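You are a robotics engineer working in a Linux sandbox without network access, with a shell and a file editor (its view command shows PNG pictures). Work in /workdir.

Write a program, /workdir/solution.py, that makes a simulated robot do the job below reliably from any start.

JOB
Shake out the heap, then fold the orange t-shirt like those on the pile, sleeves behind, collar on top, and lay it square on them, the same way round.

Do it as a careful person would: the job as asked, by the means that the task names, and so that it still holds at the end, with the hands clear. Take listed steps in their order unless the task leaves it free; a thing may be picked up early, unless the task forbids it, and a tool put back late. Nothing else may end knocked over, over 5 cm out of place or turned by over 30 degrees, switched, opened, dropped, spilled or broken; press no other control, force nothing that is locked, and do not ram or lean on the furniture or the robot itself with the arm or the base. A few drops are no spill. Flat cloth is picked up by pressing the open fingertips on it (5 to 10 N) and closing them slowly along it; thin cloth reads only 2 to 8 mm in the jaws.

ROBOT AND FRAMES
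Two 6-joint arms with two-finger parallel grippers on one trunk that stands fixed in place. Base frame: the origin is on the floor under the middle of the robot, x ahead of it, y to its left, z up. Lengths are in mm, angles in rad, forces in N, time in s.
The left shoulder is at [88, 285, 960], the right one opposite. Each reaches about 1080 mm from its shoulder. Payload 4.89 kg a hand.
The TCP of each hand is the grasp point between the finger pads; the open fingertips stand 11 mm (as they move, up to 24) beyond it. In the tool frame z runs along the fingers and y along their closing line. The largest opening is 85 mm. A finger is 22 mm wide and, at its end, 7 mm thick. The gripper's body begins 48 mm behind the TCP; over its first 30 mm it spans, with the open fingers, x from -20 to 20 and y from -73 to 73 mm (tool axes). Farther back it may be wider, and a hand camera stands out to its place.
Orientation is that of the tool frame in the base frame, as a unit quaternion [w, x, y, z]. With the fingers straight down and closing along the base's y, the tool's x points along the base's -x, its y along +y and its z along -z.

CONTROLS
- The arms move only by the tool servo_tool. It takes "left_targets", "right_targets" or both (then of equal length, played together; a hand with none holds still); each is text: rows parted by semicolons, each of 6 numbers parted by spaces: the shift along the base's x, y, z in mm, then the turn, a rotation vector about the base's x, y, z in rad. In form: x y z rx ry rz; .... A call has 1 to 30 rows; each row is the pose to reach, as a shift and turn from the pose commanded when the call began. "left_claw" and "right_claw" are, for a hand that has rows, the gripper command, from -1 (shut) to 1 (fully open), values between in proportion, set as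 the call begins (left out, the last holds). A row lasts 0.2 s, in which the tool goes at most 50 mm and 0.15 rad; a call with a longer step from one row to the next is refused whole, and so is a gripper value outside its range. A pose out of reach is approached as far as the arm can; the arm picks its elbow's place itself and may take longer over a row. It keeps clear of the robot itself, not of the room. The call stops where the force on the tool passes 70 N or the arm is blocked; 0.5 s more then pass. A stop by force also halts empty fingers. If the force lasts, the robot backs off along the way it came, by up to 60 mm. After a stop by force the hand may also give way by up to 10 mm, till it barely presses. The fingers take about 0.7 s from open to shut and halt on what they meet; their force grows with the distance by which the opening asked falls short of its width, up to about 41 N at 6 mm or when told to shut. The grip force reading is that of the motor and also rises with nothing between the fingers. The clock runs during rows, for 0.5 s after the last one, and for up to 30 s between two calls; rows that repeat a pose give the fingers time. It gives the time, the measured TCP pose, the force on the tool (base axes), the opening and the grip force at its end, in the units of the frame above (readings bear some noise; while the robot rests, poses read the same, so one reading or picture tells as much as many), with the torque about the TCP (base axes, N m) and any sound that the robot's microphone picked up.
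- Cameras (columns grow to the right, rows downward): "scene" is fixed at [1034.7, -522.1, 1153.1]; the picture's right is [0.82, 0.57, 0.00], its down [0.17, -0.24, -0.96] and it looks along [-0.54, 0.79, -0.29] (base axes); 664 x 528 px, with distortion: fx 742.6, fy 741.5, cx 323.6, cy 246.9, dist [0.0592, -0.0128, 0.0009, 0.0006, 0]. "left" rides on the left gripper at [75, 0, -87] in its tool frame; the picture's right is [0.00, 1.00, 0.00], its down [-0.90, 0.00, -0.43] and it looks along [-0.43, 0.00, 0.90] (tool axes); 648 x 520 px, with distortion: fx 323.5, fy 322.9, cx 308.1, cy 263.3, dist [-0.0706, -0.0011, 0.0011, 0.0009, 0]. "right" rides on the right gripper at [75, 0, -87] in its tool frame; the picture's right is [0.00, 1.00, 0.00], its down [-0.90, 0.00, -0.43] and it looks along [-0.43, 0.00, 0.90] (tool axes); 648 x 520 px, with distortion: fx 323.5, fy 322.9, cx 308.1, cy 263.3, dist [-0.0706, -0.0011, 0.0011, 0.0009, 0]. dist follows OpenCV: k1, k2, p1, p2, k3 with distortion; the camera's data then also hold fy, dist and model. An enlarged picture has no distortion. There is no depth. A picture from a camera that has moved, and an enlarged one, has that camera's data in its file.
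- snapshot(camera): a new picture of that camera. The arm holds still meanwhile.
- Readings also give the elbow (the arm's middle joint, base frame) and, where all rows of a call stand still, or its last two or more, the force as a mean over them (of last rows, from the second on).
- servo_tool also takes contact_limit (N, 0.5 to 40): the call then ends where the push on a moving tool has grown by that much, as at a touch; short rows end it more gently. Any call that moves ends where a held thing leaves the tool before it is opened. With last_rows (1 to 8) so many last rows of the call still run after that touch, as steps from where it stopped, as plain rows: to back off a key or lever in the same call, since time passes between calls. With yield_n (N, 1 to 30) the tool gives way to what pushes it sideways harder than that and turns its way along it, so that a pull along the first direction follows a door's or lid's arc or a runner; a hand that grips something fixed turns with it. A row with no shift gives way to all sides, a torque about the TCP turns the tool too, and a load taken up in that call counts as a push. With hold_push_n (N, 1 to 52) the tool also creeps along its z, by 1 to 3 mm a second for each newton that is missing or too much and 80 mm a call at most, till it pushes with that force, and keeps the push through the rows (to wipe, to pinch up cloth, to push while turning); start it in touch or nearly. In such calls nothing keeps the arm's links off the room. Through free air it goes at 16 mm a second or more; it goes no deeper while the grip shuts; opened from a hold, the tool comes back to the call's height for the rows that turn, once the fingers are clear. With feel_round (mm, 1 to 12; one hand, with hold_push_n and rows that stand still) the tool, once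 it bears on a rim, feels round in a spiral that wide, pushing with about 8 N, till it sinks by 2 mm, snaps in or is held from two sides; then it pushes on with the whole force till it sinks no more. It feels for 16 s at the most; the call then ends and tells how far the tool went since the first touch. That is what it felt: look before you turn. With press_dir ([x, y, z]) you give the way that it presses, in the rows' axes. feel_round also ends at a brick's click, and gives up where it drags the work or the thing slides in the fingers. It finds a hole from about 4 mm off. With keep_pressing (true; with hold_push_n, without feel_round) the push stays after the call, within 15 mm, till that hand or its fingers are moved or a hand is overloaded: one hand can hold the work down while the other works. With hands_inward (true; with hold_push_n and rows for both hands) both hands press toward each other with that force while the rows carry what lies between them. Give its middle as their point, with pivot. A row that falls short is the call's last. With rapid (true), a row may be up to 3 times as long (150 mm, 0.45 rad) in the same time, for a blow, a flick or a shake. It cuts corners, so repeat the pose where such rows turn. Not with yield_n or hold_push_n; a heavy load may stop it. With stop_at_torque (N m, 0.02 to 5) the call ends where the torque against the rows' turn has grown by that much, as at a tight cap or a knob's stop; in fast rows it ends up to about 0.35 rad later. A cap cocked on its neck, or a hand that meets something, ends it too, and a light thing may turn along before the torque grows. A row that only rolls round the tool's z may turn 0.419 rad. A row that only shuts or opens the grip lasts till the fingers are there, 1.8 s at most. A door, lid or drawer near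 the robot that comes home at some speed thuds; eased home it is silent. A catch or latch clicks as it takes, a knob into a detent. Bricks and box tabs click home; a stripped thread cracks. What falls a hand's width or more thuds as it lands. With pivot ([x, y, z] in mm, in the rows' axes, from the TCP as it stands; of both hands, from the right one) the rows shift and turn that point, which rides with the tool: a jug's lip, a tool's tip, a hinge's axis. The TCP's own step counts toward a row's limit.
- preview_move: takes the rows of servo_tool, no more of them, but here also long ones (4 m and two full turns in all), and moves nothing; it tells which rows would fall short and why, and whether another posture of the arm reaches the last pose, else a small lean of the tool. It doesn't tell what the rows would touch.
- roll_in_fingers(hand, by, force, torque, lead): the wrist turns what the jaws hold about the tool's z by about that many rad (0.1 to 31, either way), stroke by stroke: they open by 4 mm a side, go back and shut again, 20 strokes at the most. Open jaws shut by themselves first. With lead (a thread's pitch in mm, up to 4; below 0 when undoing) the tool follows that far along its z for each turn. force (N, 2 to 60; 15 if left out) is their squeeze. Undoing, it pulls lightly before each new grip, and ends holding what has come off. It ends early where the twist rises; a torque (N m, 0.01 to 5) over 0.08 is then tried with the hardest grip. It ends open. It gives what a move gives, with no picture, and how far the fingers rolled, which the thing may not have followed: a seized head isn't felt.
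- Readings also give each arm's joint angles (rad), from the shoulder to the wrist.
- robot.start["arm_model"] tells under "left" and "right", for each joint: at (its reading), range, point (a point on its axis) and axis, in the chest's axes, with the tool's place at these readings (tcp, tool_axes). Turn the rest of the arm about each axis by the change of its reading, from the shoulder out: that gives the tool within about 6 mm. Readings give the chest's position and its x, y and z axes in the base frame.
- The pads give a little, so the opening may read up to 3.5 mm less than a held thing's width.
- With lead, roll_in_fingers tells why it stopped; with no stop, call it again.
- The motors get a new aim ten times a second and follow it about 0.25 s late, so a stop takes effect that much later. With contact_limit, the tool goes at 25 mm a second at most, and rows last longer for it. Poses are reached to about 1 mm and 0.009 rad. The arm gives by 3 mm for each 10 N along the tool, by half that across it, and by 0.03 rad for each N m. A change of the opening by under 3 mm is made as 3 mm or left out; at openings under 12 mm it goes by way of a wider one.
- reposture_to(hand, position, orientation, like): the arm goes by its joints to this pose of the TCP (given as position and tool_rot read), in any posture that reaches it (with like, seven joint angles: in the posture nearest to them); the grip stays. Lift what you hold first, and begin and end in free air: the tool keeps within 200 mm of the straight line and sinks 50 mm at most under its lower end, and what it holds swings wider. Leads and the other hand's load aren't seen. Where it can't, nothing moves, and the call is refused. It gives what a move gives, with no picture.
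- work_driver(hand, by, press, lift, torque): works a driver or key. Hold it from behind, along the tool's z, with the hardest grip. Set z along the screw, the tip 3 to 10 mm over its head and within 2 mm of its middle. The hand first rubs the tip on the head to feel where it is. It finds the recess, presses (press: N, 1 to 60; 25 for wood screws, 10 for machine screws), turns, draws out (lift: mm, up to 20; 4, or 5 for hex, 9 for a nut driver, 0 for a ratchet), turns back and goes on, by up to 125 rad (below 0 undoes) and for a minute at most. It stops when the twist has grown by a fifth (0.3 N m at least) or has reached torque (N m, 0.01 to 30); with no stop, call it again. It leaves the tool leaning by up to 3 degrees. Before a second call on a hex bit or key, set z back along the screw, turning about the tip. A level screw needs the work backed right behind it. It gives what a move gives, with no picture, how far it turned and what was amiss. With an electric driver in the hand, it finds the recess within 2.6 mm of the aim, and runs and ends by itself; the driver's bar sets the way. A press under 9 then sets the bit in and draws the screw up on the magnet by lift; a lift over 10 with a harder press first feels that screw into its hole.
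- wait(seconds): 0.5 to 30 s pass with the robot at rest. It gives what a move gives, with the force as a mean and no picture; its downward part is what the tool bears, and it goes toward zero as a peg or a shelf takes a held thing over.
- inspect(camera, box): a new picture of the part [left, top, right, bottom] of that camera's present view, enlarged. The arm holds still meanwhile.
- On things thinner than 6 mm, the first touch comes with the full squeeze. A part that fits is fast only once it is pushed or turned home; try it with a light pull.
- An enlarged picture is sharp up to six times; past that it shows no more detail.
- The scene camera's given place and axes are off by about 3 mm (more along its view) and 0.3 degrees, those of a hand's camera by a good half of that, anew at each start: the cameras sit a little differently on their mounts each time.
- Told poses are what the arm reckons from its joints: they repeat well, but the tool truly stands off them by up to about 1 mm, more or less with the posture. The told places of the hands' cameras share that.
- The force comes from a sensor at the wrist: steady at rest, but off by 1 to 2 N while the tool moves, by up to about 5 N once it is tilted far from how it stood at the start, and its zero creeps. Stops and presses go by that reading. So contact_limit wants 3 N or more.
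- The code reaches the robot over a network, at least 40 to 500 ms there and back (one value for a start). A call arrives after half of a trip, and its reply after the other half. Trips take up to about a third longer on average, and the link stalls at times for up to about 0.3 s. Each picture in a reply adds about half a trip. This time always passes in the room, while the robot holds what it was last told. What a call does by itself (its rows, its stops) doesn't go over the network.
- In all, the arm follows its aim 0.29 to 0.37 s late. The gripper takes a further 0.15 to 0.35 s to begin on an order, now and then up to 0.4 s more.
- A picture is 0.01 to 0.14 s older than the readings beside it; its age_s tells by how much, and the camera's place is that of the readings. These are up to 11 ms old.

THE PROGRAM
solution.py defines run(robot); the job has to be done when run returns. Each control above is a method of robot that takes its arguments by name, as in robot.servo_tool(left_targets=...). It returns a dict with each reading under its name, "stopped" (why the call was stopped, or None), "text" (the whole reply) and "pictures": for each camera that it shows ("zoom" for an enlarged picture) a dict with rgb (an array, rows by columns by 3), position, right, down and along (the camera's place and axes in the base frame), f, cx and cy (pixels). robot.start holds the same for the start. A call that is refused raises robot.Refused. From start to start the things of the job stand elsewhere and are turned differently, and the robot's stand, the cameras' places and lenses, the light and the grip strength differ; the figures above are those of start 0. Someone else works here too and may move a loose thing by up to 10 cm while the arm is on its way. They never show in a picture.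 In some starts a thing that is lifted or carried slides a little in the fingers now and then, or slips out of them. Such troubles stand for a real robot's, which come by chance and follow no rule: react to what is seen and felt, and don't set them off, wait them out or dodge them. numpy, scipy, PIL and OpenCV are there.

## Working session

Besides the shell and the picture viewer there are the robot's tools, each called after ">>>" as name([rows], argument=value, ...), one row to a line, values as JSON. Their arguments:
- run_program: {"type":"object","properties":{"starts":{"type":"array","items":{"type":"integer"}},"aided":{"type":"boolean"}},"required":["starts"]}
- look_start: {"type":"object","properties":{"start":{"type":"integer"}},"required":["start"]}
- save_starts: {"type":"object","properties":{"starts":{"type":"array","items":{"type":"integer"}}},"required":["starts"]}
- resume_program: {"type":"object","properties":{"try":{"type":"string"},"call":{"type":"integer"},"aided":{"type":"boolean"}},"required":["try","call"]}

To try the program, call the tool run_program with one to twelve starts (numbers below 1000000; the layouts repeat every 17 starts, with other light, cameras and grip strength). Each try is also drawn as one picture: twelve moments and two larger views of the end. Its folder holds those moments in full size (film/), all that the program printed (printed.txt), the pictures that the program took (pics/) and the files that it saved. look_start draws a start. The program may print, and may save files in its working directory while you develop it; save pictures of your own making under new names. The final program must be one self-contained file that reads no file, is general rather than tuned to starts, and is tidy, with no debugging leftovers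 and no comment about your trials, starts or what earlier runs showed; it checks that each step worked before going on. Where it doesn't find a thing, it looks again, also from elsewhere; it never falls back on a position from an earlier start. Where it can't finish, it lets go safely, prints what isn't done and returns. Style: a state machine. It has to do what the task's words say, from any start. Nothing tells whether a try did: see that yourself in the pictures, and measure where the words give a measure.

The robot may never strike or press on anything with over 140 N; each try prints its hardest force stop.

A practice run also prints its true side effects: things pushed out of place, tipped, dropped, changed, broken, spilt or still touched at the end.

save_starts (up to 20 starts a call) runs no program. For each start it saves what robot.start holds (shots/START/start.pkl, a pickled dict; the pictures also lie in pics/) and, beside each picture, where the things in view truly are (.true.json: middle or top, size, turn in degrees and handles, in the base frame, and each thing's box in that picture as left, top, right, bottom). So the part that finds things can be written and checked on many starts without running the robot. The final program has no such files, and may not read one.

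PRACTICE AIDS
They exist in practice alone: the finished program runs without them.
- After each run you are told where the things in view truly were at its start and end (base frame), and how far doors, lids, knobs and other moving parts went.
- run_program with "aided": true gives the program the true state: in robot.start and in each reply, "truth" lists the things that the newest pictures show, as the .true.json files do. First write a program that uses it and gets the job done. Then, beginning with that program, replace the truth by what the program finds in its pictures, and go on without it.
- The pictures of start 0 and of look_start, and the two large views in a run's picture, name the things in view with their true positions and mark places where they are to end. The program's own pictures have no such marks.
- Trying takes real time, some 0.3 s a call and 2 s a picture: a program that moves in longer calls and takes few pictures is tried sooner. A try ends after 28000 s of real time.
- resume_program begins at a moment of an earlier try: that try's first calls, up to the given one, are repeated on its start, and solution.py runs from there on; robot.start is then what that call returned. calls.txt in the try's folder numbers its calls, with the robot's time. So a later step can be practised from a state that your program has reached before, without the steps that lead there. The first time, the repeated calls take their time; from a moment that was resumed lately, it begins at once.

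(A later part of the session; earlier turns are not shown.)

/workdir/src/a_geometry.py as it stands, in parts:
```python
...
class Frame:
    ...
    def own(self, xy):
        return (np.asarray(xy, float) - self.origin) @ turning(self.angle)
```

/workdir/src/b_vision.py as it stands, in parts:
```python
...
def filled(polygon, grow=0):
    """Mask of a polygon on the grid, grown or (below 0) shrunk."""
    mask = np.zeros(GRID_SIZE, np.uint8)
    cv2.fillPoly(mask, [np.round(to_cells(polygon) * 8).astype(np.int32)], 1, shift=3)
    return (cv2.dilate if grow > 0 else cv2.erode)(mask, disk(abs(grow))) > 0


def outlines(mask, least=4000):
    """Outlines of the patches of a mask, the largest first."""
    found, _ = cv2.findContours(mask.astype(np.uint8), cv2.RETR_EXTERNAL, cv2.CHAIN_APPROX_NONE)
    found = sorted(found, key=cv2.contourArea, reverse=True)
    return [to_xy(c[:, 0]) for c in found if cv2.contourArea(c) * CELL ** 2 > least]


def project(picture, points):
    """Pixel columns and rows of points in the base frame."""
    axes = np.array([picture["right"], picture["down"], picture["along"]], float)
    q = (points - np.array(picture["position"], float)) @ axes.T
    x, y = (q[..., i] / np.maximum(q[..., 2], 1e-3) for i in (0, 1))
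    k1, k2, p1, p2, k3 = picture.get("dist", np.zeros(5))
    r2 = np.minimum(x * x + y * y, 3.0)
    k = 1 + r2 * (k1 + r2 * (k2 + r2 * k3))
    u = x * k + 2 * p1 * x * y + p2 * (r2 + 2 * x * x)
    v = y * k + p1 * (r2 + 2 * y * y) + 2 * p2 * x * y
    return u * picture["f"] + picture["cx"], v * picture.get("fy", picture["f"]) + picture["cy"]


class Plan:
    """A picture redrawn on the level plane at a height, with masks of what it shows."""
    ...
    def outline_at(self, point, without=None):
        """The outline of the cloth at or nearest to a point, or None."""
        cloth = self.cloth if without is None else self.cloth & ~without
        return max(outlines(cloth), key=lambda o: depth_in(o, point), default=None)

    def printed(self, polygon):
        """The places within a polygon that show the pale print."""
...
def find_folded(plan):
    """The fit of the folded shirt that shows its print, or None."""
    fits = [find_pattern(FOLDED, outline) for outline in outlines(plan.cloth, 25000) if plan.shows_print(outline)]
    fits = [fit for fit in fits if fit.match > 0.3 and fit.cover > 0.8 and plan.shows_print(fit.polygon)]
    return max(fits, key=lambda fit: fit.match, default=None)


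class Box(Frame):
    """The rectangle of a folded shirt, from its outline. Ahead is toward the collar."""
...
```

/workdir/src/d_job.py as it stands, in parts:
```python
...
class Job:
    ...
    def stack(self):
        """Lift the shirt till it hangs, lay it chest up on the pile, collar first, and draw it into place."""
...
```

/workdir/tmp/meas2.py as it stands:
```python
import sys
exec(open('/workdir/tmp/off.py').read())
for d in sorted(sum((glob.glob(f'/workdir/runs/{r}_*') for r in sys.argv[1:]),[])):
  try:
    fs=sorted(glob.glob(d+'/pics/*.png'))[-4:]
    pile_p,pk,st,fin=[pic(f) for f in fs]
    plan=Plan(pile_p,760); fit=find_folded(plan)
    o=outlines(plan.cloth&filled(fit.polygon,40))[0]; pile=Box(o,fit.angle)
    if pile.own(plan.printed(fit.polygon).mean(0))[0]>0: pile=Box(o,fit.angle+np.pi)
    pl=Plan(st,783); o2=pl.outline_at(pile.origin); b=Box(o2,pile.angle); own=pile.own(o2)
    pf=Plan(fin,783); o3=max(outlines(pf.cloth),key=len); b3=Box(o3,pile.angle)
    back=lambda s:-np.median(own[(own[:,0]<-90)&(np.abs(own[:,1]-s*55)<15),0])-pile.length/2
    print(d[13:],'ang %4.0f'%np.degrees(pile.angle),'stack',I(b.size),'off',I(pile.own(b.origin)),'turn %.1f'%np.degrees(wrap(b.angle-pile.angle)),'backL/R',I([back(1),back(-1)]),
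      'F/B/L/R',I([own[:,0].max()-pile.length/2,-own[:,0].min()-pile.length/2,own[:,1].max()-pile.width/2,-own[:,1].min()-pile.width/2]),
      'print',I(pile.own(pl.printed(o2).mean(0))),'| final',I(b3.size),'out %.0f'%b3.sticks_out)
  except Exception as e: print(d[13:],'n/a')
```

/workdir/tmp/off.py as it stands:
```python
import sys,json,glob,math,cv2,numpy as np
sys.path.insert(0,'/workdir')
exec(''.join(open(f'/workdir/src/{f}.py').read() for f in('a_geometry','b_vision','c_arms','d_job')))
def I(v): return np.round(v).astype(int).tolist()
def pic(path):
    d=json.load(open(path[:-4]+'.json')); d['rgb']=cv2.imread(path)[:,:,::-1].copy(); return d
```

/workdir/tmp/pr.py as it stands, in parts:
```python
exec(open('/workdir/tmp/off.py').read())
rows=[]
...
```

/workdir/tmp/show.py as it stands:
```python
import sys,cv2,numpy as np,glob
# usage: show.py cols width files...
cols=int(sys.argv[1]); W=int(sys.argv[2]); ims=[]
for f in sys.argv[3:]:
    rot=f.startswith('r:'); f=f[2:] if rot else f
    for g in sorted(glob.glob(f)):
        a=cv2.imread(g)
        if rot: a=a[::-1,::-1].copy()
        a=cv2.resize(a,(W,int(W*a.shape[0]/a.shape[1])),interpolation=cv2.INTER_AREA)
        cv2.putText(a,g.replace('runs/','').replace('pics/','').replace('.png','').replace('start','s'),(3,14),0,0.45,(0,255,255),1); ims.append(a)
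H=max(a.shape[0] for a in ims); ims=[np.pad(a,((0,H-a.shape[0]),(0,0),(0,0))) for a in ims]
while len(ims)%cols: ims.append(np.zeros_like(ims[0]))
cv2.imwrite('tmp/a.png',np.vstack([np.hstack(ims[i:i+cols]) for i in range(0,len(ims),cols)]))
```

>>> run_program(starts=[138,140,141,143,144,145,146,149,152,154,224,227])

```text
start 138: the program ran to its end; ended at 330 s after 143 calls; force stops 0; side effects: none; picture: runs/064_start138/film.png
truly, at the start (base frame, mm): orange t-shirt middle [774.0, 120.0, 762.0], its own corners (two of the hem, then the upper outer ends) [[696.0, 136.0, 731.0], [769.0, 125.0, 731.0], [797.0, 12.0, 731.0], [740.0, 209.0, 731.0]], the middle of its top edge [850.0, 77.0, 735.0], 21% lying open; folded orange t-shirt middle [807.0, 433.0, 761.0], turned -72.0 degrees; folded orange t-shirt middle [821.0, 433.0, 740.0], turned -75.0 degrees
truly, at the end (base frame, mm): orange t-shirt middle [793.0, 434.0, 785.0], its own corners (two of the hem, then the upper outer ends) [[863.0, 487.0, 774.0], [878.0, 418.0, 780.0], [795.0, 461.0, 784.0], [849.0, 403.0, 794.0]], the middle of its top edge [913.0, 469.0, 773.0], 28% lying open; folded orange t-shirt middle [810.0, 436.0, 761.0], turned -72.0 degrees; folded orange t-shirt middle [823.0, 435.0, 740.0], turned -74.0 degrees
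Done: the shirt lies folded on the pile.

start 140: the program ran to its end; ended at 356 s after 142 calls; force stops 0; side effects: none; picture: runs/064_start140/film.png
truly, at the start (base frame, mm): orange t-shirt middle [825.0, 194.0, 762.0], its own corners (two of the hem, then the upper outer ends) [[748.0, 212.0, 731.0], [820.0, 199.0, 731.0], [846.0, 86.0, 731.0], [794.0, 283.0, 731.0]], the middle of its top edge [900.0, 149.0, 735.0], 21% lying open
truly, at the end (base frame, mm): orange t-shirt middle [888.0, 482.0, 784.0], its own corners (two of the hem, then the upper outer ends) [[932.0, 563.0, 777.0], [992.0, 503.0, 778.0], [899.0, 521.0, 782.0], [918.0, 464.0, 781.0]], the middle of its top edge [1000.0, 530.0, 773.0], 29% lying open; folded orange t-shirt middle [903.0, 485.0, 761.0], turned -65.0 degrees; folded orange t-shirt middle [916.0, 484.0, 740.0], turned -67.0 degrees
Done: the shirt lies folded on the pile.

start 141: the program ran to its end; ended at 308 s after 142 calls; force stops 0; side effects: none; picture: runs/064_start141/film.png
truly, at the start (base frame, mm): orange t-shirt middle [792.0, 167.0, 762.0], its own corners (two of the hem, then the upper outer ends) [[713.0, 172.0, 731.0], [786.0, 171.0, 731.0], [829.0, 63.0, 731.0], [747.0, 250.0, 731.0]], the middle of its top edge [873.0, 134.0, 735.0], 21% lying open; folded orange t-shirt middle [861.0, 427.0, 761.0], turned -86.0 degrees; folded orange t-shirt middle [875.0, 422.0, 740.0], turned -88.0 degrees
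truly, at the end (base frame, mm): orange t-shirt middle [852.0, 432.0, 784.0], its own corners (two of the hem, then the upper outer ends) [[942.0, 489.0, 782.0], [946.0, 395.0, 777.0], [882.0, 467.0, 783.0], [873.0, 412.0, 776.0]], the middle of its top edge [972.0, 434.0, 773.0], 29% lying open; folded orange t-shirt middle [863.0, 438.0, 761.0], turned -86.0 degrees; folded orange t-shirt middle [877.0, 433.0, 740.0], turned -89.0 degrees
Done: the shirt lies folded on the pile.

start 143: the program ran to its end; ended at 352 s after 142 calls; force stops 0; side effects: none; picture: runs/064_start143/film.png
truly, at the start (base frame, mm): orange t-shirt middle [826.0, 234.0, 762.0], its own corners (two of the hem, then the upper outer ends) [[747.0, 229.0, 731.0], [819.0, 238.0, 731.0], [876.0, 136.0, 731.0], [770.0, 311.0, 731.0]], the middle of its top edge [910.0, 212.0, 735.0], 21% lying open
truly, at the end (base frame, mm): orange t-shirt middle [846.0, 584.0, 784.0], its own corners (two of the hem, then the upper outer ends) [[936.0, 555.0, 784.0], [908.0, 489.0, 776.0], [872.0, 603.0, 784.0], [848.0, 543.0, 781.0]], the middle of its top edge [940.0, 526.0, 773.0], 26% lying open; folded orange t-shirt middle [864.0, 570.0, 761.0], turned -123.0 degrees; folded orange t-shirt middle [866.0, 562.0, 740.0], turned -125.0 degrees
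Done: the shirt lies folded on the pile.

start 144: the program ran to its end; ended at 379 s after 141 calls; force stops 0; side effects: none; picture: runs/064_start144/film.png
truly, at the start (base frame, mm): orange t-shirt middle [796.0, 36.0, 762.0], its own corners (two of the hem, then the upper outer ends) [[717.0, 45.0, 731.0], [790.0, 40.0, 731.0], [827.0, -70.0, 731.0], [755.0, 121.0, 731.0]], the middle of its top edge [874.0, -2.0, 735.0], 20% lying open; folded orange t-shirt middle [889.0, 365.0, 761.0], turned -80.0 degrees; folded orange t-shirt middle [902.0, 366.0, 740.0], turned -83.0 degrees
truly, at the end (base frame, mm): orange t-shirt middle [879.0, 364.0, 784.0], its own corners (two of the hem, then the upper outer ends) [[948.0, 414.0, 774.0], [984.0, 321.0, 776.0], [896.0, 401.0, 792.0], [929.0, 340.0, 781.0]], the middle of its top edge [993.0, 380.0, 773.0], 28% lying open; folded orange t-shirt middle [888.0, 362.0, 761.0], turned -81.0 degrees; folded orange t-shirt middle [902.0, 362.0, 740.0], turned -83.0 degrees
Done: the shirt lies folded on the pile.

start 145: the program ran to its end; ended at 334 s after 142 calls; force stops 0; side effects: none; picture: runs/064_start145/film.png
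truly, at the start (base frame, mm): orange t-shirt middle [863.0, 207.0, 762.0], its own corners (two of the hem, then the upper outer ends) [[789.0, 235.0, 731.0], [859.0, 213.0, 731.0], [869.0, 97.0, 731.0], [844.0, 300.0, 731.0]], the middle of its top edge [931.0, 153.0, 735.0], 21% lying open; folded orange t-shirt middle [788.0, 544.0, 761.0], turned -87.0 degrees; folded orange t-shirt middle [799.0, 538.0, 740.0], turned -90.0 degrees
truly, at the end (base frame, mm): orange t-shirt middle [777.0, 547.0, 784.0], its own corners (two of the hem, then the upper outer ends) [[853.0, 589.0, 777.0], [874.0, 520.0, 775.0], [804.0, 577.0, 785.0], [812.0, 520.0, 780.0]], the middle of its top edge [896.0, 554.0, 773.0], 29% lying open; folded orange t-shirt middle [799.0, 539.0, 740.0], turned -91.0 degrees
Done: the shirt lies folded on the pile.

start 146: the program ran to its end; ended at 379 s after 142 calls; force stops 0; side effects: none; picture: runs/064_start146/film.png
truly, at the start (base frame, mm): orange t-shirt middle [834.0, 241.0, 762.0], its own corners (two of the hem, then the upper outer ends) [[755.0, 241.0, 731.0], [828.0, 245.0, 731.0], [879.0, 140.0, 731.0], [784.0, 321.0, 731.0]], the middle of its top edge [917.0, 214.0, 735.0], 20% lying open; folded orange t-shirt middle [901.0, 557.0, 761.0], turned -109.0 degrees; folded orange t-shirt middle [908.0, 548.0, 740.0], turned -111.0 degrees
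truly, at the end (base frame, mm): orange t-shirt middle [894.0, 567.0, 785.0], its own corners (two of the hem, then the upper outer ends) [[983.0, 572.0, 774.0], [966.0, 505.0, 780.0], [927.0, 587.0, 790.0], [911.0, 521.0, 781.0]], the middle of its top edge [1006.0, 522.0, 773.0], 28% lying open; folded orange t-shirt middle [907.0, 556.0, 761.0], turned -109.0 degrees; folded orange t-shirt middle [913.0, 547.0, 740.0], turned -112.0 degrees
Done: the shirt lies folded on the pile.

start 149: the program ran to its end; ended at 371 s after 143 calls; force stops 0; side effects: none; picture: runs/064_start149/film.png
truly, at the start (base frame, mm): orange t-shirt middle [850.0, 177.0, 762.0], its own corners (two of the hem, then the upper outer ends) [[771.0, 171.0, 731.0], [843.0, 181.0, 731.0], [902.0, 80.0, 731.0], [793.0, 253.0, 731.0]], the middle of its top edge [934.0, 157.0, 735.0], 20% lying open; folded orange t-shirt middle [911.0, 458.0, 761.0], turned -82.0 degrees
truly, at the end (base frame, mm): orange t-shirt middle [899.0, 459.0, 785.0], its own corners (two of the hem, then the upper outer ends) [[973.0, 529.0, 777.0], [980.0, 428.0, 777.0], [925.0, 487.0, 781.0], [932.0, 428.0, 782.0]], the middle of its top edge [1021.0, 471.0, 773.0], 29% lying open; folded orange t-shirt middle [912.0, 462.0, 761.0], turned -82.0 degrees; folded orange t-shirt middle [925.0, 461.0, 740.0], turned -84.0 degrees
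Done: the shirt lies folded on the pile.

start 152: the program ran to its end; ended at 537 s after 189 calls; force stops 0; side effects: none; picture: runs/064_start152/film.png
truly, at the start (base frame, mm): orange t-shirt middle [765.0, 200.0, 762.0], its own corners (two of the hem, then the upper outer ends) [[690.0, 228.0, 731.0], [760.0, 206.0, 731.0], [770.0, 90.0, 731.0], [746.0, 293.0, 731.0]], the middle of its top edge [832.0, 145.0, 735.0], 20% lying open; folded orange t-shirt middle [772.0, 463.0, 761.0], turned -72.0 degrees; folded orange t-shirt middle [785.0, 463.0, 740.0], turned -74.0 degrees
truly, at the end (base frame, mm): orange t-shirt middle [759.0, 464.0, 785.0], its own corners (two of the hem, then the upper outer ends) [[834.0, 513.0, 782.0], [859.0, 463.0, 776.0], [757.0, 484.0, 783.0], [801.0, 431.0, 790.0]], the middle of its top edge [873.0, 502.0, 773.0], 27% lying open; folded orange t-shirt middle [776.0, 465.0, 761.0], turned -72.0 degrees; folded orange t-shirt middle [789.0, 465.0, 740.0], turned -74.0 degrees
Done: the shirt lies folded on the pile.

start 154: the program ran to its end; ended at 428 s after 176 calls; force stops 0; side effects: none; picture: runs/064_start154/film.png
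truly, at the start (base frame, mm): orange t-shirt middle [843.0, 281.0, 762.0], its own corners (two of the hem, then the upper outer ends) [[769.0, 310.0, 731.0], [838.0, 287.0, 731.0], [847.0, 171.0, 731.0], [825.0, 374.0, 731.0]], the middle of its top edge [909.0, 225.0, 735.0], 20% lying open
truly, at the end (base frame, mm): orange t-shirt middle [835.0, 569.0, 784.0], its own corners (two of the hem, then the upper outer ends) [[915.0, 617.0, 776.0], [933.0, 525.0, 777.0], [864.0, 616.0, 785.0], [871.0, 534.0, 783.0]], the middle of its top edge [943.0, 548.0, 773.0], 27% lying open; folded orange t-shirt middle [850.0, 568.0, 761.0], turned -91.0 degrees; folded orange t-shirt middle [861.0, 563.0, 740.0], turned -93.0 degrees
Done: the shirt lies folded on the pile.

start 224: the program ran to its end; ended at 338 s after 141 calls; force stops 0; side effects: none; picture: runs/064_start224/film.png
truly, at the start (base frame, mm): orange t-shirt middle [828.0, 271.0, 762.0], its own corners (two of the hem, then the upper outer ends) [[822.0, 192.0, 731.0], [824.0, 265.0, 731.0], [933.0, 306.0, 731.0], [744.0, 228.0, 731.0]], the middle of its top edge [863.0, 351.0, 735.0], 21% lying open; folded orange t-shirt middle [552.0, 276.0, 761.0], turned 0.0 degrees; folded orange t-shirt middle [561.0, 286.0, 740.0], turned -2.0 degrees
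truly, at the end (base frame, mm): orange t-shirt middle [549.0, 262.0, 785.0], its own corners (two of the hem, then the upper outer ends) [[513.0, 365.0, 778.0], [602.0, 341.0, 775.0], [508.0, 296.0, 791.0], [523.0, 303.0, 781.0]], the middle of its top edge [550.0, 382.0, 773.0], 27% lying open; folded orange t-shirt middle [546.0, 276.0, 761.0], turned -1.0 degrees; folded orange t-shirt middle [556.0, 286.0, 740.0], turned -4.0 degrees
Done: the shirt lies folded on the pile.

start 227: the program ran to its end; ended at 890 s after 350 calls; force stops 0; side effects: none; picture: runs/064_start227/film.png
truly, at the start (base frame, mm): orange t-shirt middle [834.0, 276.0, 762.0], its own corners (two of the hem, then the upper outer ends) [[848.0, 198.0, 731.0], [832.0, 269.0, 731.0], [927.0, 336.0, 731.0], [764.0, 213.0, 731.0]], the middle of its top edge [848.0, 362.0, 735.0], 21% lying open; folded orange t-shirt middle [527.0, 359.0, 761.0], turned 10.0 degrees; folded orange t-shirt middle [527.0, 373.0, 740.0], turned 7.0 degrees
truly, at the end (base frame, mm): orange t-shirt middle [528.0, 349.0, 785.0], its own corners (two of the hem, then the upper outer ends) [[455.0, 415.0, 781.0], [563.0, 447.0, 779.0], [493.0, 375.0, 784.0], [500.0, 374.0, 777.0]], the middle of its top edge [515.0, 468.0, 773.0], 29% lying open; folded orange t-shirt middle [525.0, 353.0, 761.0], turned 10.0 degrees; folded orange t-shirt middle [525.0, 366.0, 740.0], turned 7.0 degrees
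Done: the shirt lies folded on the pile.
```

```bash
cd /workdir; mkdir -p keep/src_064; cp src/*.py keep/src_064/; cp solution.py keep/final_064.py; python3 tmp/meas2.py 064; python3 tmp/meas059b.py 064; cp tmp/meas.png tmp/final064.png; fs=""; for d in runs/064_start*; do fs="$fs $(ls $d/film/*.png | tail -1)"; done; python3 tmp/show.py 4 480 $fs; cp tmp/a.png tmp/end064.png; cat runs/064_start*/printed.txt | sort | uniq -c; ls runs/064_start227/pics/*.png | xargs -n1 basename | tr '\n' ' '; cmp solution.py runs/064_start227/solution.py && echo same; grep -n -i "open(\|pickle\|#DEV\|truth\|start [0-9]" solution.py
```

```text
/064_start138 ang   18 stack [233, 185] off [0, 3] turn 1.4 backL/R [7, 5] F/B/L/R [5, 7, 9, 6] print [-40, 9] | final [233, 184] out 4
/064_start140 ang   26 stack [228, 196] off [-5, 1] turn 0.5 backL/R [7, 3] F/B/L/R [-2, 8, 13, 10] print [-44, -5] | final [229, 194] out 3
/064_start141 ang    4 stack [224, 198] off [2, -6] turn -1.8 backL/R [0, 1] F/B/L/R [6, 3, 9, 21] print [-38, -6] | final [227, 194] out 4
/064_start143 ang  -31 stack [225, 185] off [-7, 1] turn 2.4 backL/R [12, 6] F/B/L/R [-5, 13, 9, 6] print [-51, -2] | final [224, 183] out 2
/064_start144 ang   10 stack [222, 188] off [-1, 2] turn 1.0 backL/R [3, 3] F/B/L/R [1, 5, 16, 9] print [-39, 0] | final [224, 184] out 6
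/064_start145 ang    3 stack [223, 188] off [1, 1] turn 1.9 backL/R [4, -2] F/B/L/R [4, 5, 13, 8] print [-38, 1] | final [227, 189] out 6
/064_start146 ang  -18 stack [227, 186] off [-3, 3] turn 0.2 backL/R [9, 5] F/B/L/R [1, 9, 13, 6] print [-36, 9] | final [230, 185] out 5
/064_start149 ang    8 stack [231, 189] off [1, 1] turn -3.5 backL/R [2, 7] F/B/L/R [7, 8, 10, 13] print [-33, 7] | final [234, 186] out 6
/064_start152 ang   19 stack [225, 177] off [-3, 2] turn 1.2 backL/R [8, 6] F/B/L/R [-1, 10, 5, 2] print [-43, 5] | final [226, 176] out 5
/064_start154 ang    1 stack [222, 188] off [-4, -1] turn -0.8 backL/R [6, 3] F/B/L/R [-4, 6, 10, 13] print [-43, -4] | final [222, 184] out 6
/064_start224 ang   91 stack [225, 176] off [-1, -3] turn -0.7 backL/R [1, 6] F/B/L/R [3, 6, 0, 7] print [-41, 7] | final [227, 177] out 4
/064_start227 ang  100 stack [225, 193] off [0, -2] turn 0.7 backL/R [5, -2] F/B/L/R [4, 7, 15, 19] print [-34, -4] | final [224, 191] out 10
138 [233, 184] out 4 print [-38, 8]
140 [229, 194] out 3 print [-40, -6]
141 [227, 194] out 4 print [-41, -3]
143 [224, 183] out 2 print [-46, -2]
144 [224, 184] out 6 print [-37, 1]
145 [227, 189] out 6 print [-39, 2]
146 [230, 185] out 5 print [-38, 4]
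149 [234, 186] out 6 print [-33, 5]
152 [226, 176] out 5 print [-38, 5]
154 [222, 184] out 6 print [-37, -4]
224 [227, 177] out 4 print [-42, 8]
227 [224, 191] out 10 print [-30, -4]
     12 Done: the shirt lies folded on the pile.
000_left.png 000_right.png 000_scene.png 002_left.png 003_right.png 005_left.png 007_right.png 010_left.png 015_left.png 022_left.png 032_left.png 036_left.png 050_zoom.png 066_zoom.png 082_zoom.png 095_zoom.png 110_zoom.png 122_zoom.png 136_zoom.png 148_zoom.png 161_zoom.png 163_left.png 175_zoom.png 188_zoom.png 200_zoom.png 214_zoom.png 227_zoom.png 238_zoom.png 253_zoom.png 266_zoom.png 279_zoom.png 290_zoom.png 302_zoom.png 315_zoom.png 328_zoom.png 330_zoom.png 340_zoom.png 349_zoom.png 356_left.png 357_right.png 362_left.png 370_left.png 373_left.png 381_left.png 383_left.png 395_left.png 402_left.png same
1027:        if self.grips and self.spreads < (3 if self.sleeves_open(fit) else 1):
1055:    def sleeves_open(fit):
1063:        return placed and sharp and fit.match > 0.68 and fit.cover > 0.94 and self.sleeves_open(fit)
```

View /workdir/tmp/final064.png

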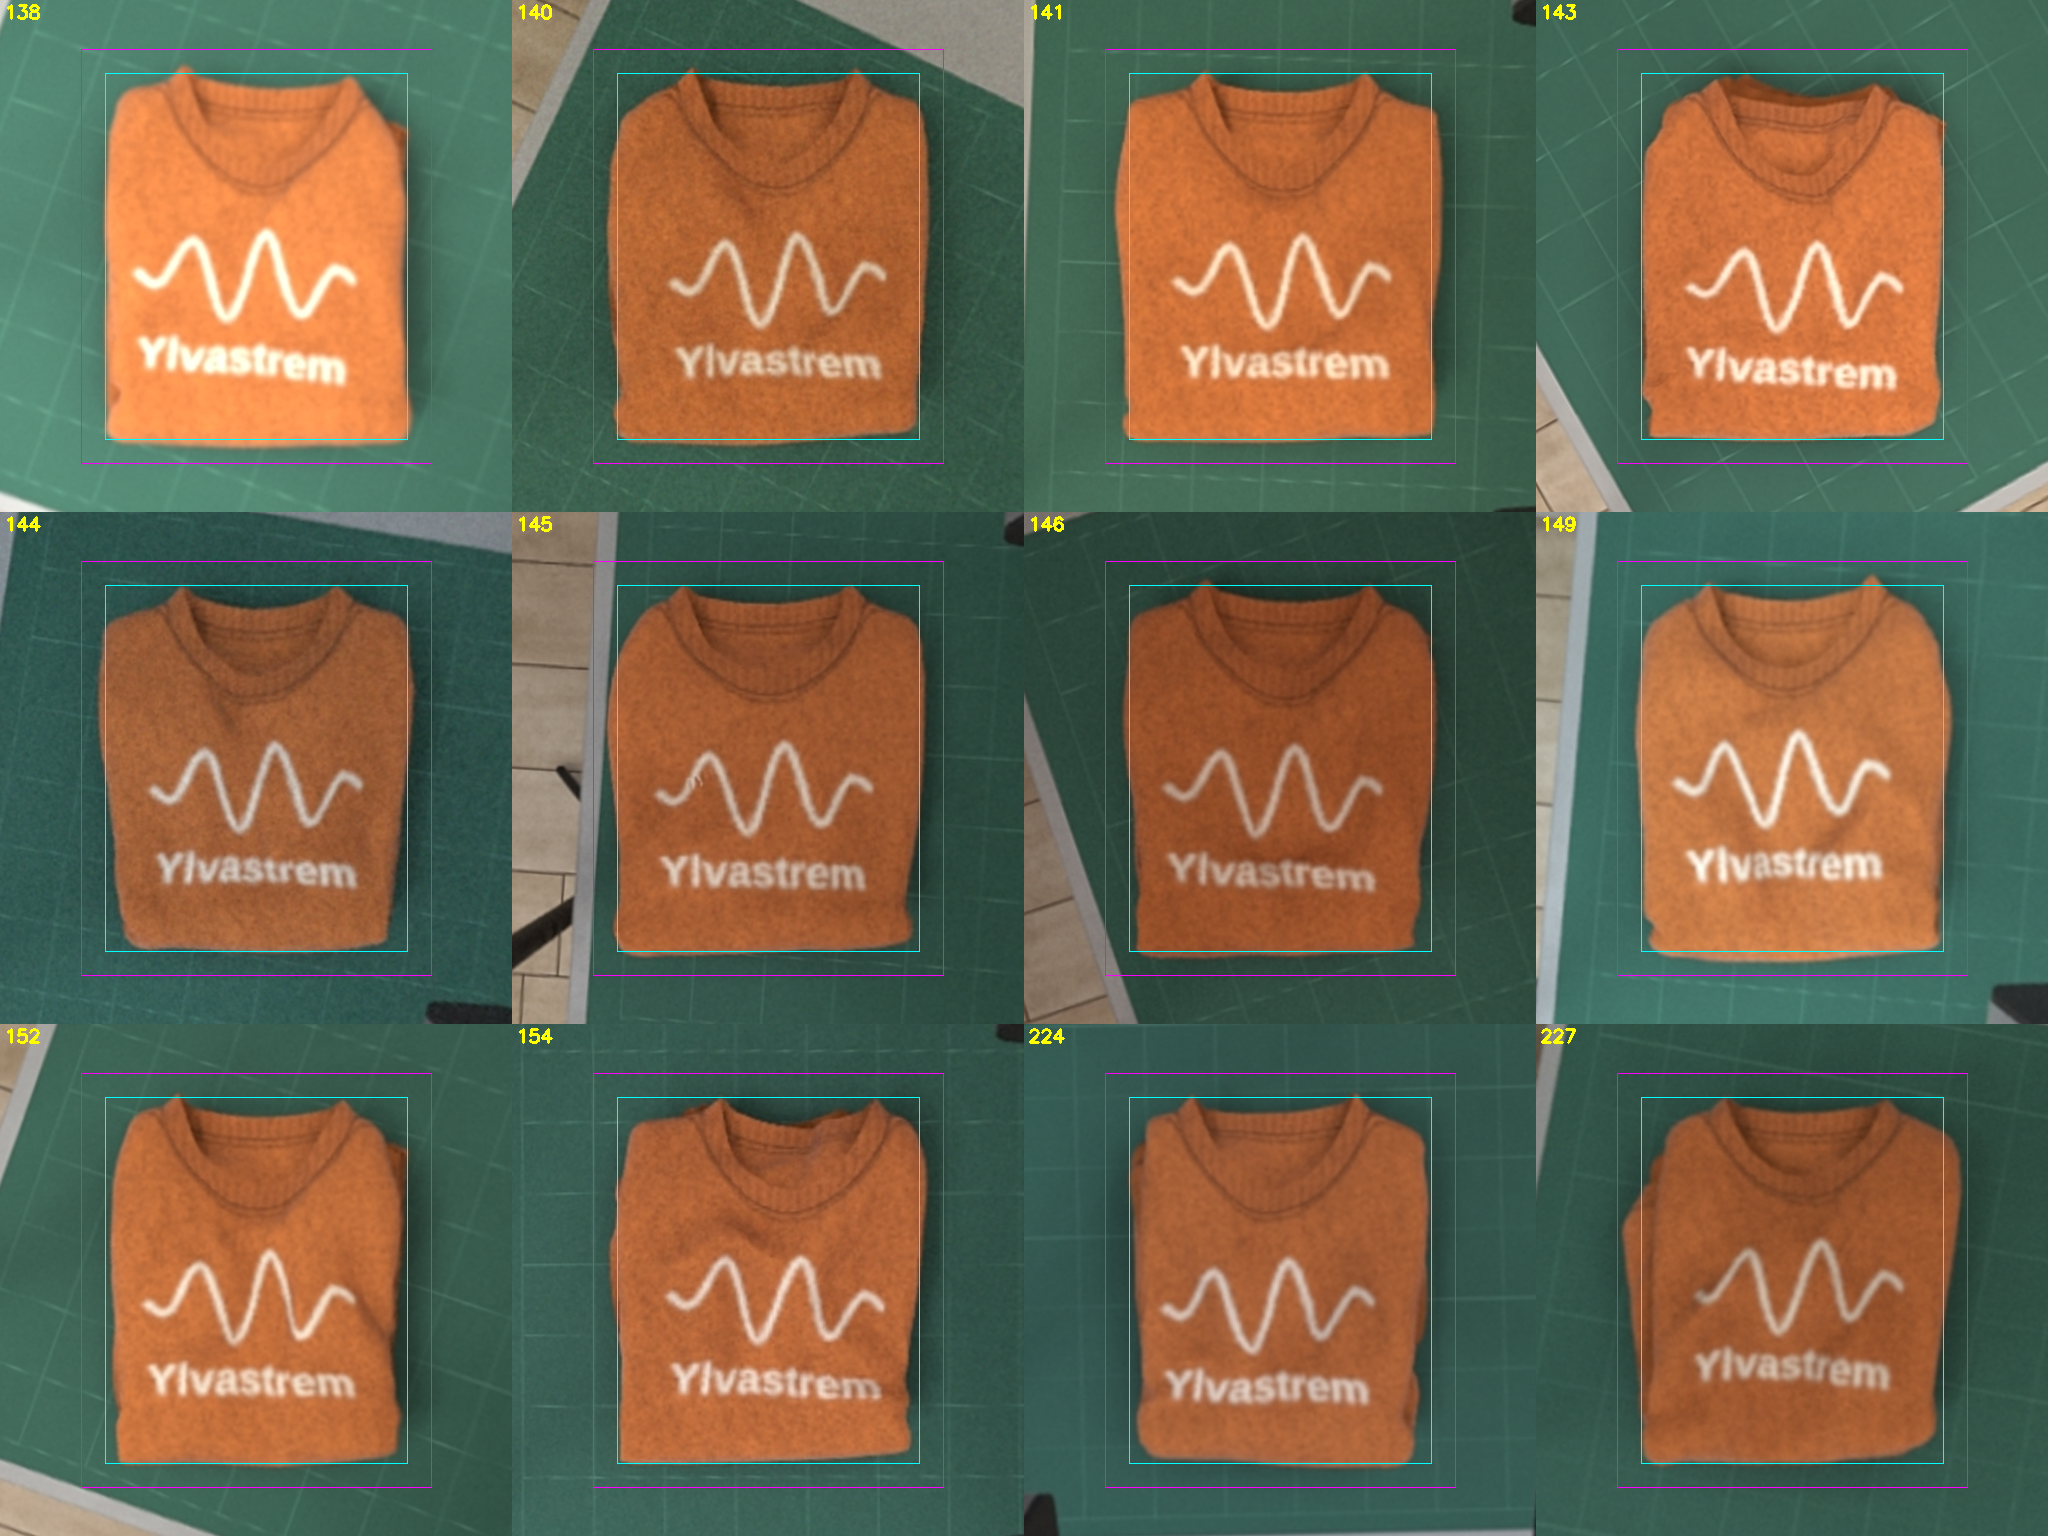

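View /workdir/tmp/end064.png

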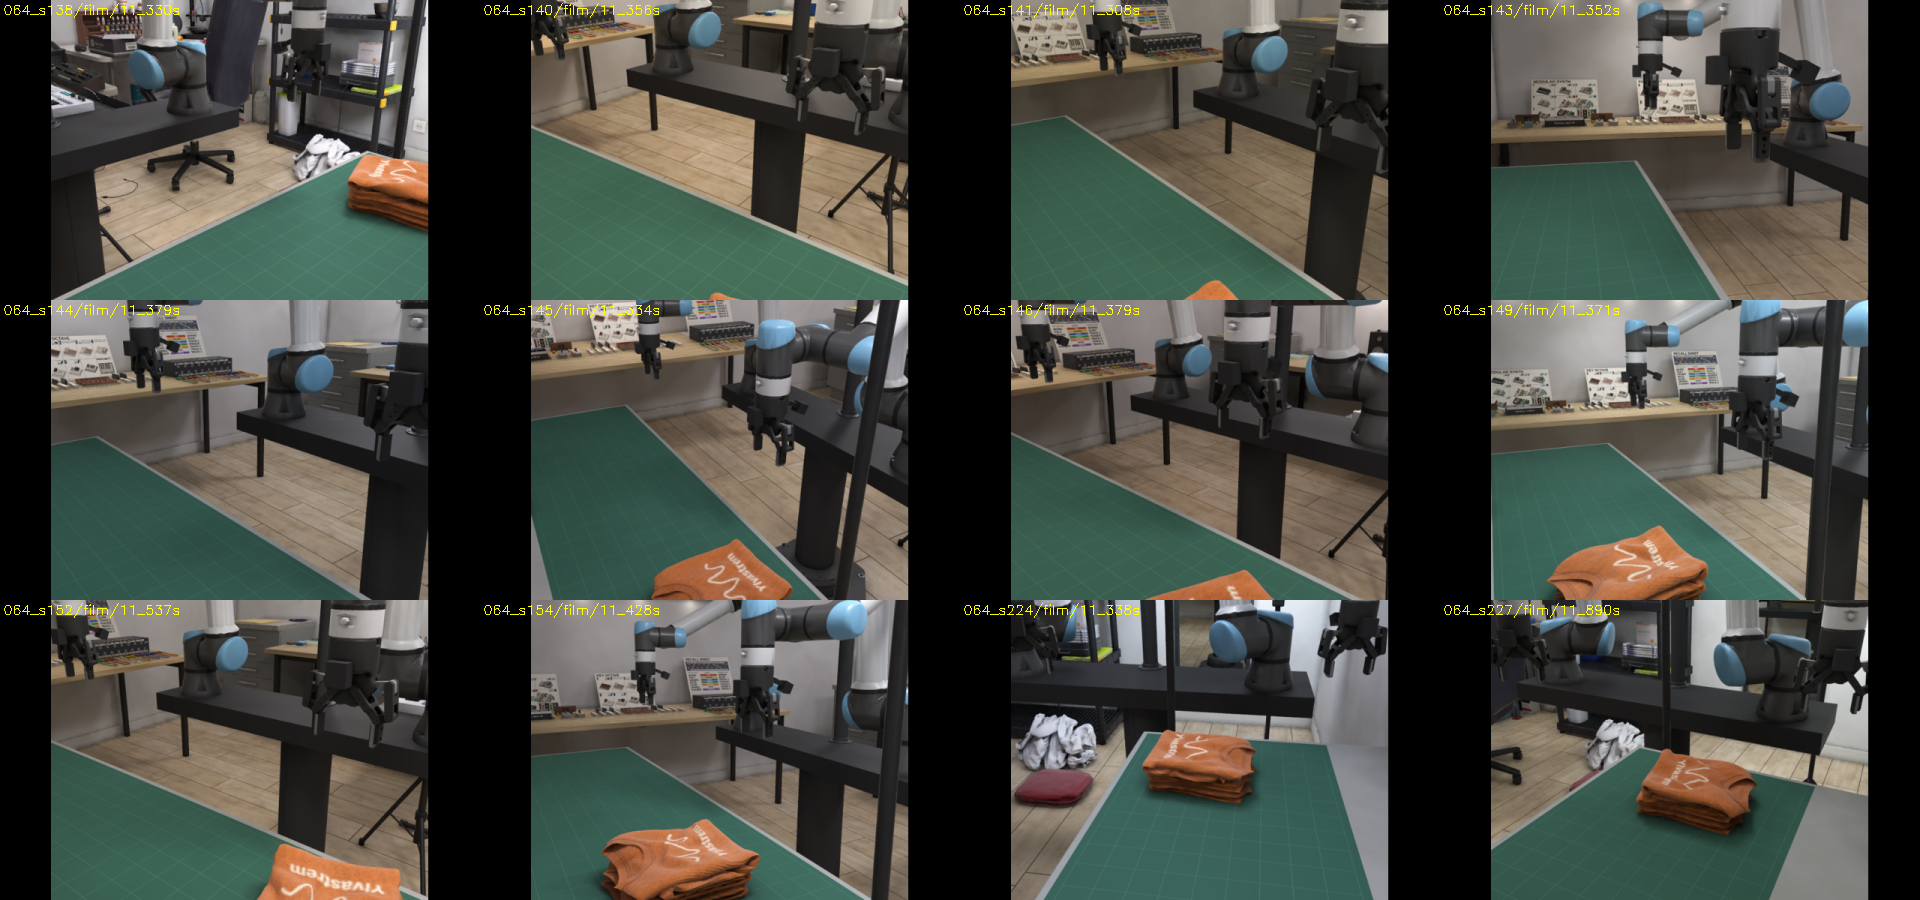

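```bash
cd /workdir; cat > tmp/pk.py <<'EOF'
exec(open('/workdir/tmp/off.py').read())
def rect(p,frame,z,S=1.4,H=140):
    a,b=np.meshgrid(np.arange(H,-H,-1/S),np.arange(H,-H,-1/S),indexing='ij')
    xy=frame.xy(np.stack([a,b],-1)); P=np.concatenate([xy,np.full(xy.shape[:2]+(1,),z)],-1)
    u,v=project(p,P); im=cv2.remap(p['rgb'],u.astype('f4'),v.astype('f4'),cv2.INTER_CUBIC)[:,:,::-1].copy()
    g=im.astype('f4'); im=np.clip(g+1.5*(g-cv2.GaussianBlur(g,(0,0),6)),0,255).astype('u1')
    for k in range(0,392,14): cv2.line(im,(k,384),(k,392),(255,255,255),1)
    return im
cols=[]
for d in ['064_start227','059_start173','063_start193','064_start224','063_start210']:
    fs=sorted(glob.glob(f'/workdir/runs/{d}/pics/*.png'))[-4:]
    pile_p,pk,st,fin=[pic(f) for f in fs]
    plan=Plan(pile_p,760); fit=find_folded(plan); o=outlines(plan.cloth&filled(fit.polygon,40))[0]; pile=Box(o,fit.angle)
    if pile.own(plan.printed(fit.polygon).mean(0))[0]>0: pile=Box(o,fit.angle+np.pi)
    pl=Plan(pk,745); b=Box(pl.outline_at(pk['position'][:2],without=filled(pile.polygon,20)),np.pi-0.18)
    b3=Box(max(outlines(Plan(fin,783).cloth),key=len),pile.angle)
    col=[rect(pk,b,745),rect(st,pile,783),rect(fin,b3,783)]; cv2.putText(col[0],d,(4,16),0,0.55,(0,255,255),1); cols.append(np.vstack(col))
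cv2.imwrite('tmp/meas.png',np.hstack(cols))
EOF
python3 tmp/pk.py; python3 tmp/show.py 6 320 runs/064_start227/pics/*zoom.png
```

```text
(no output)
```

View /workdir/tmp/meas.png

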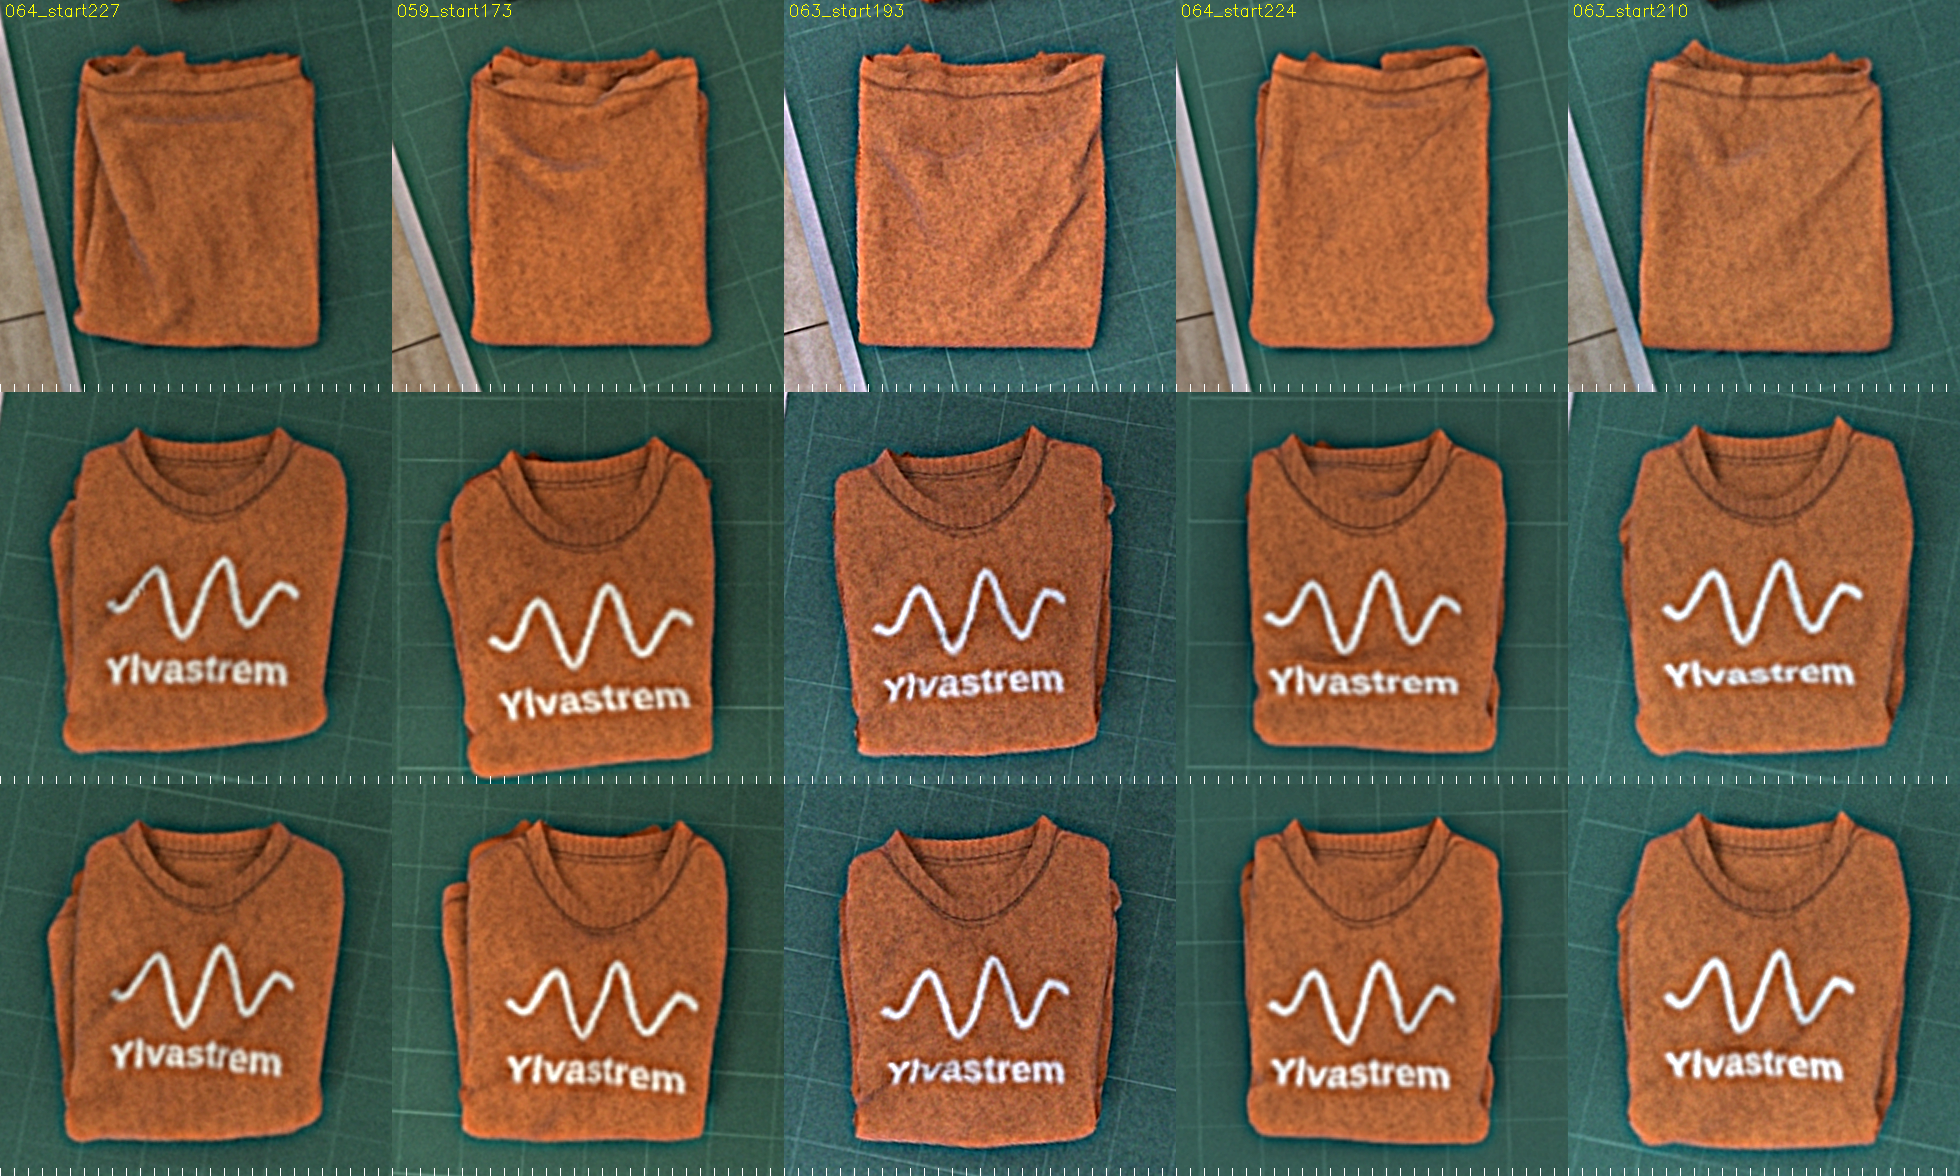

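View /workdir/tmp/a.png

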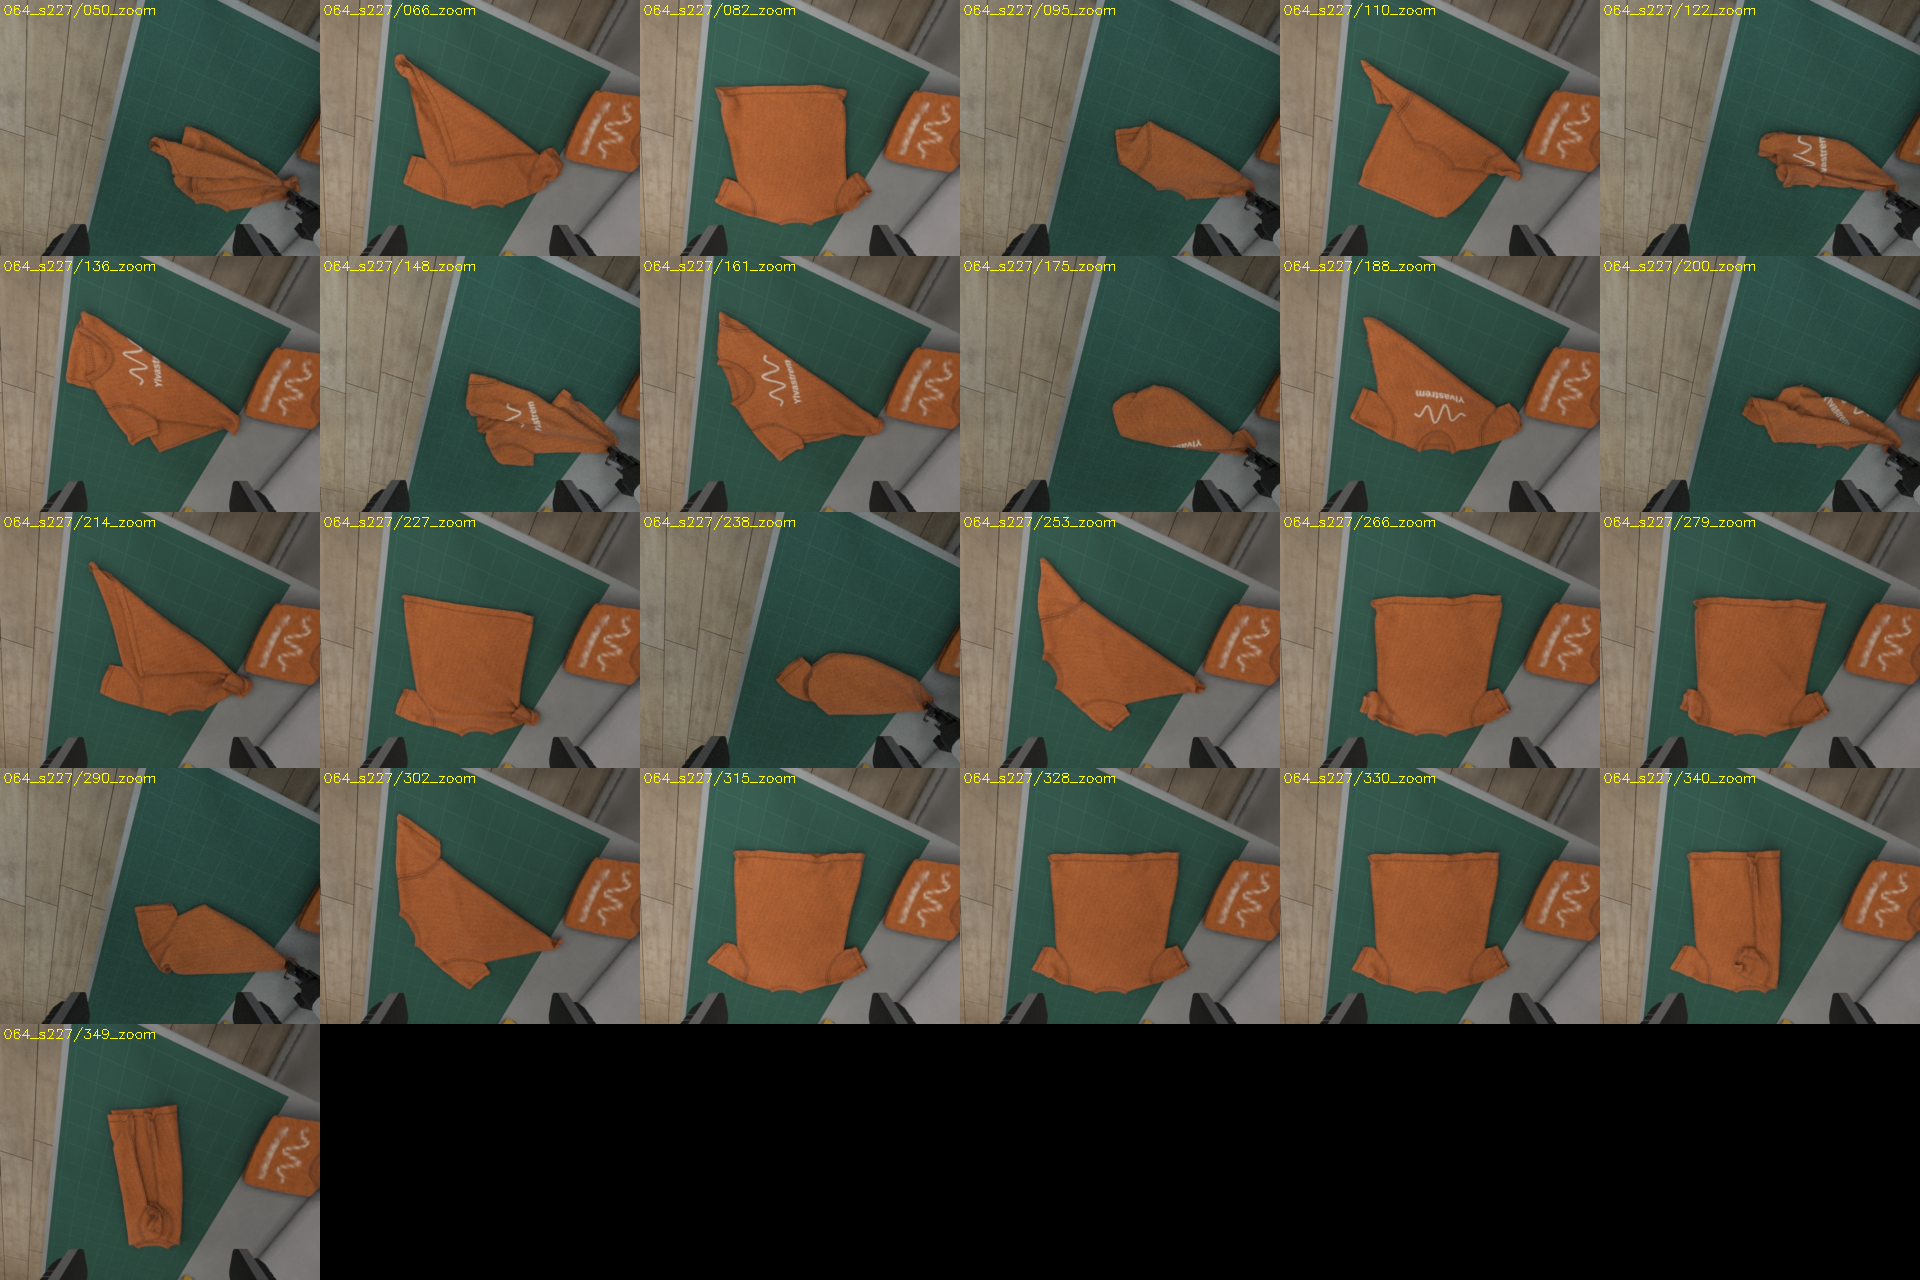

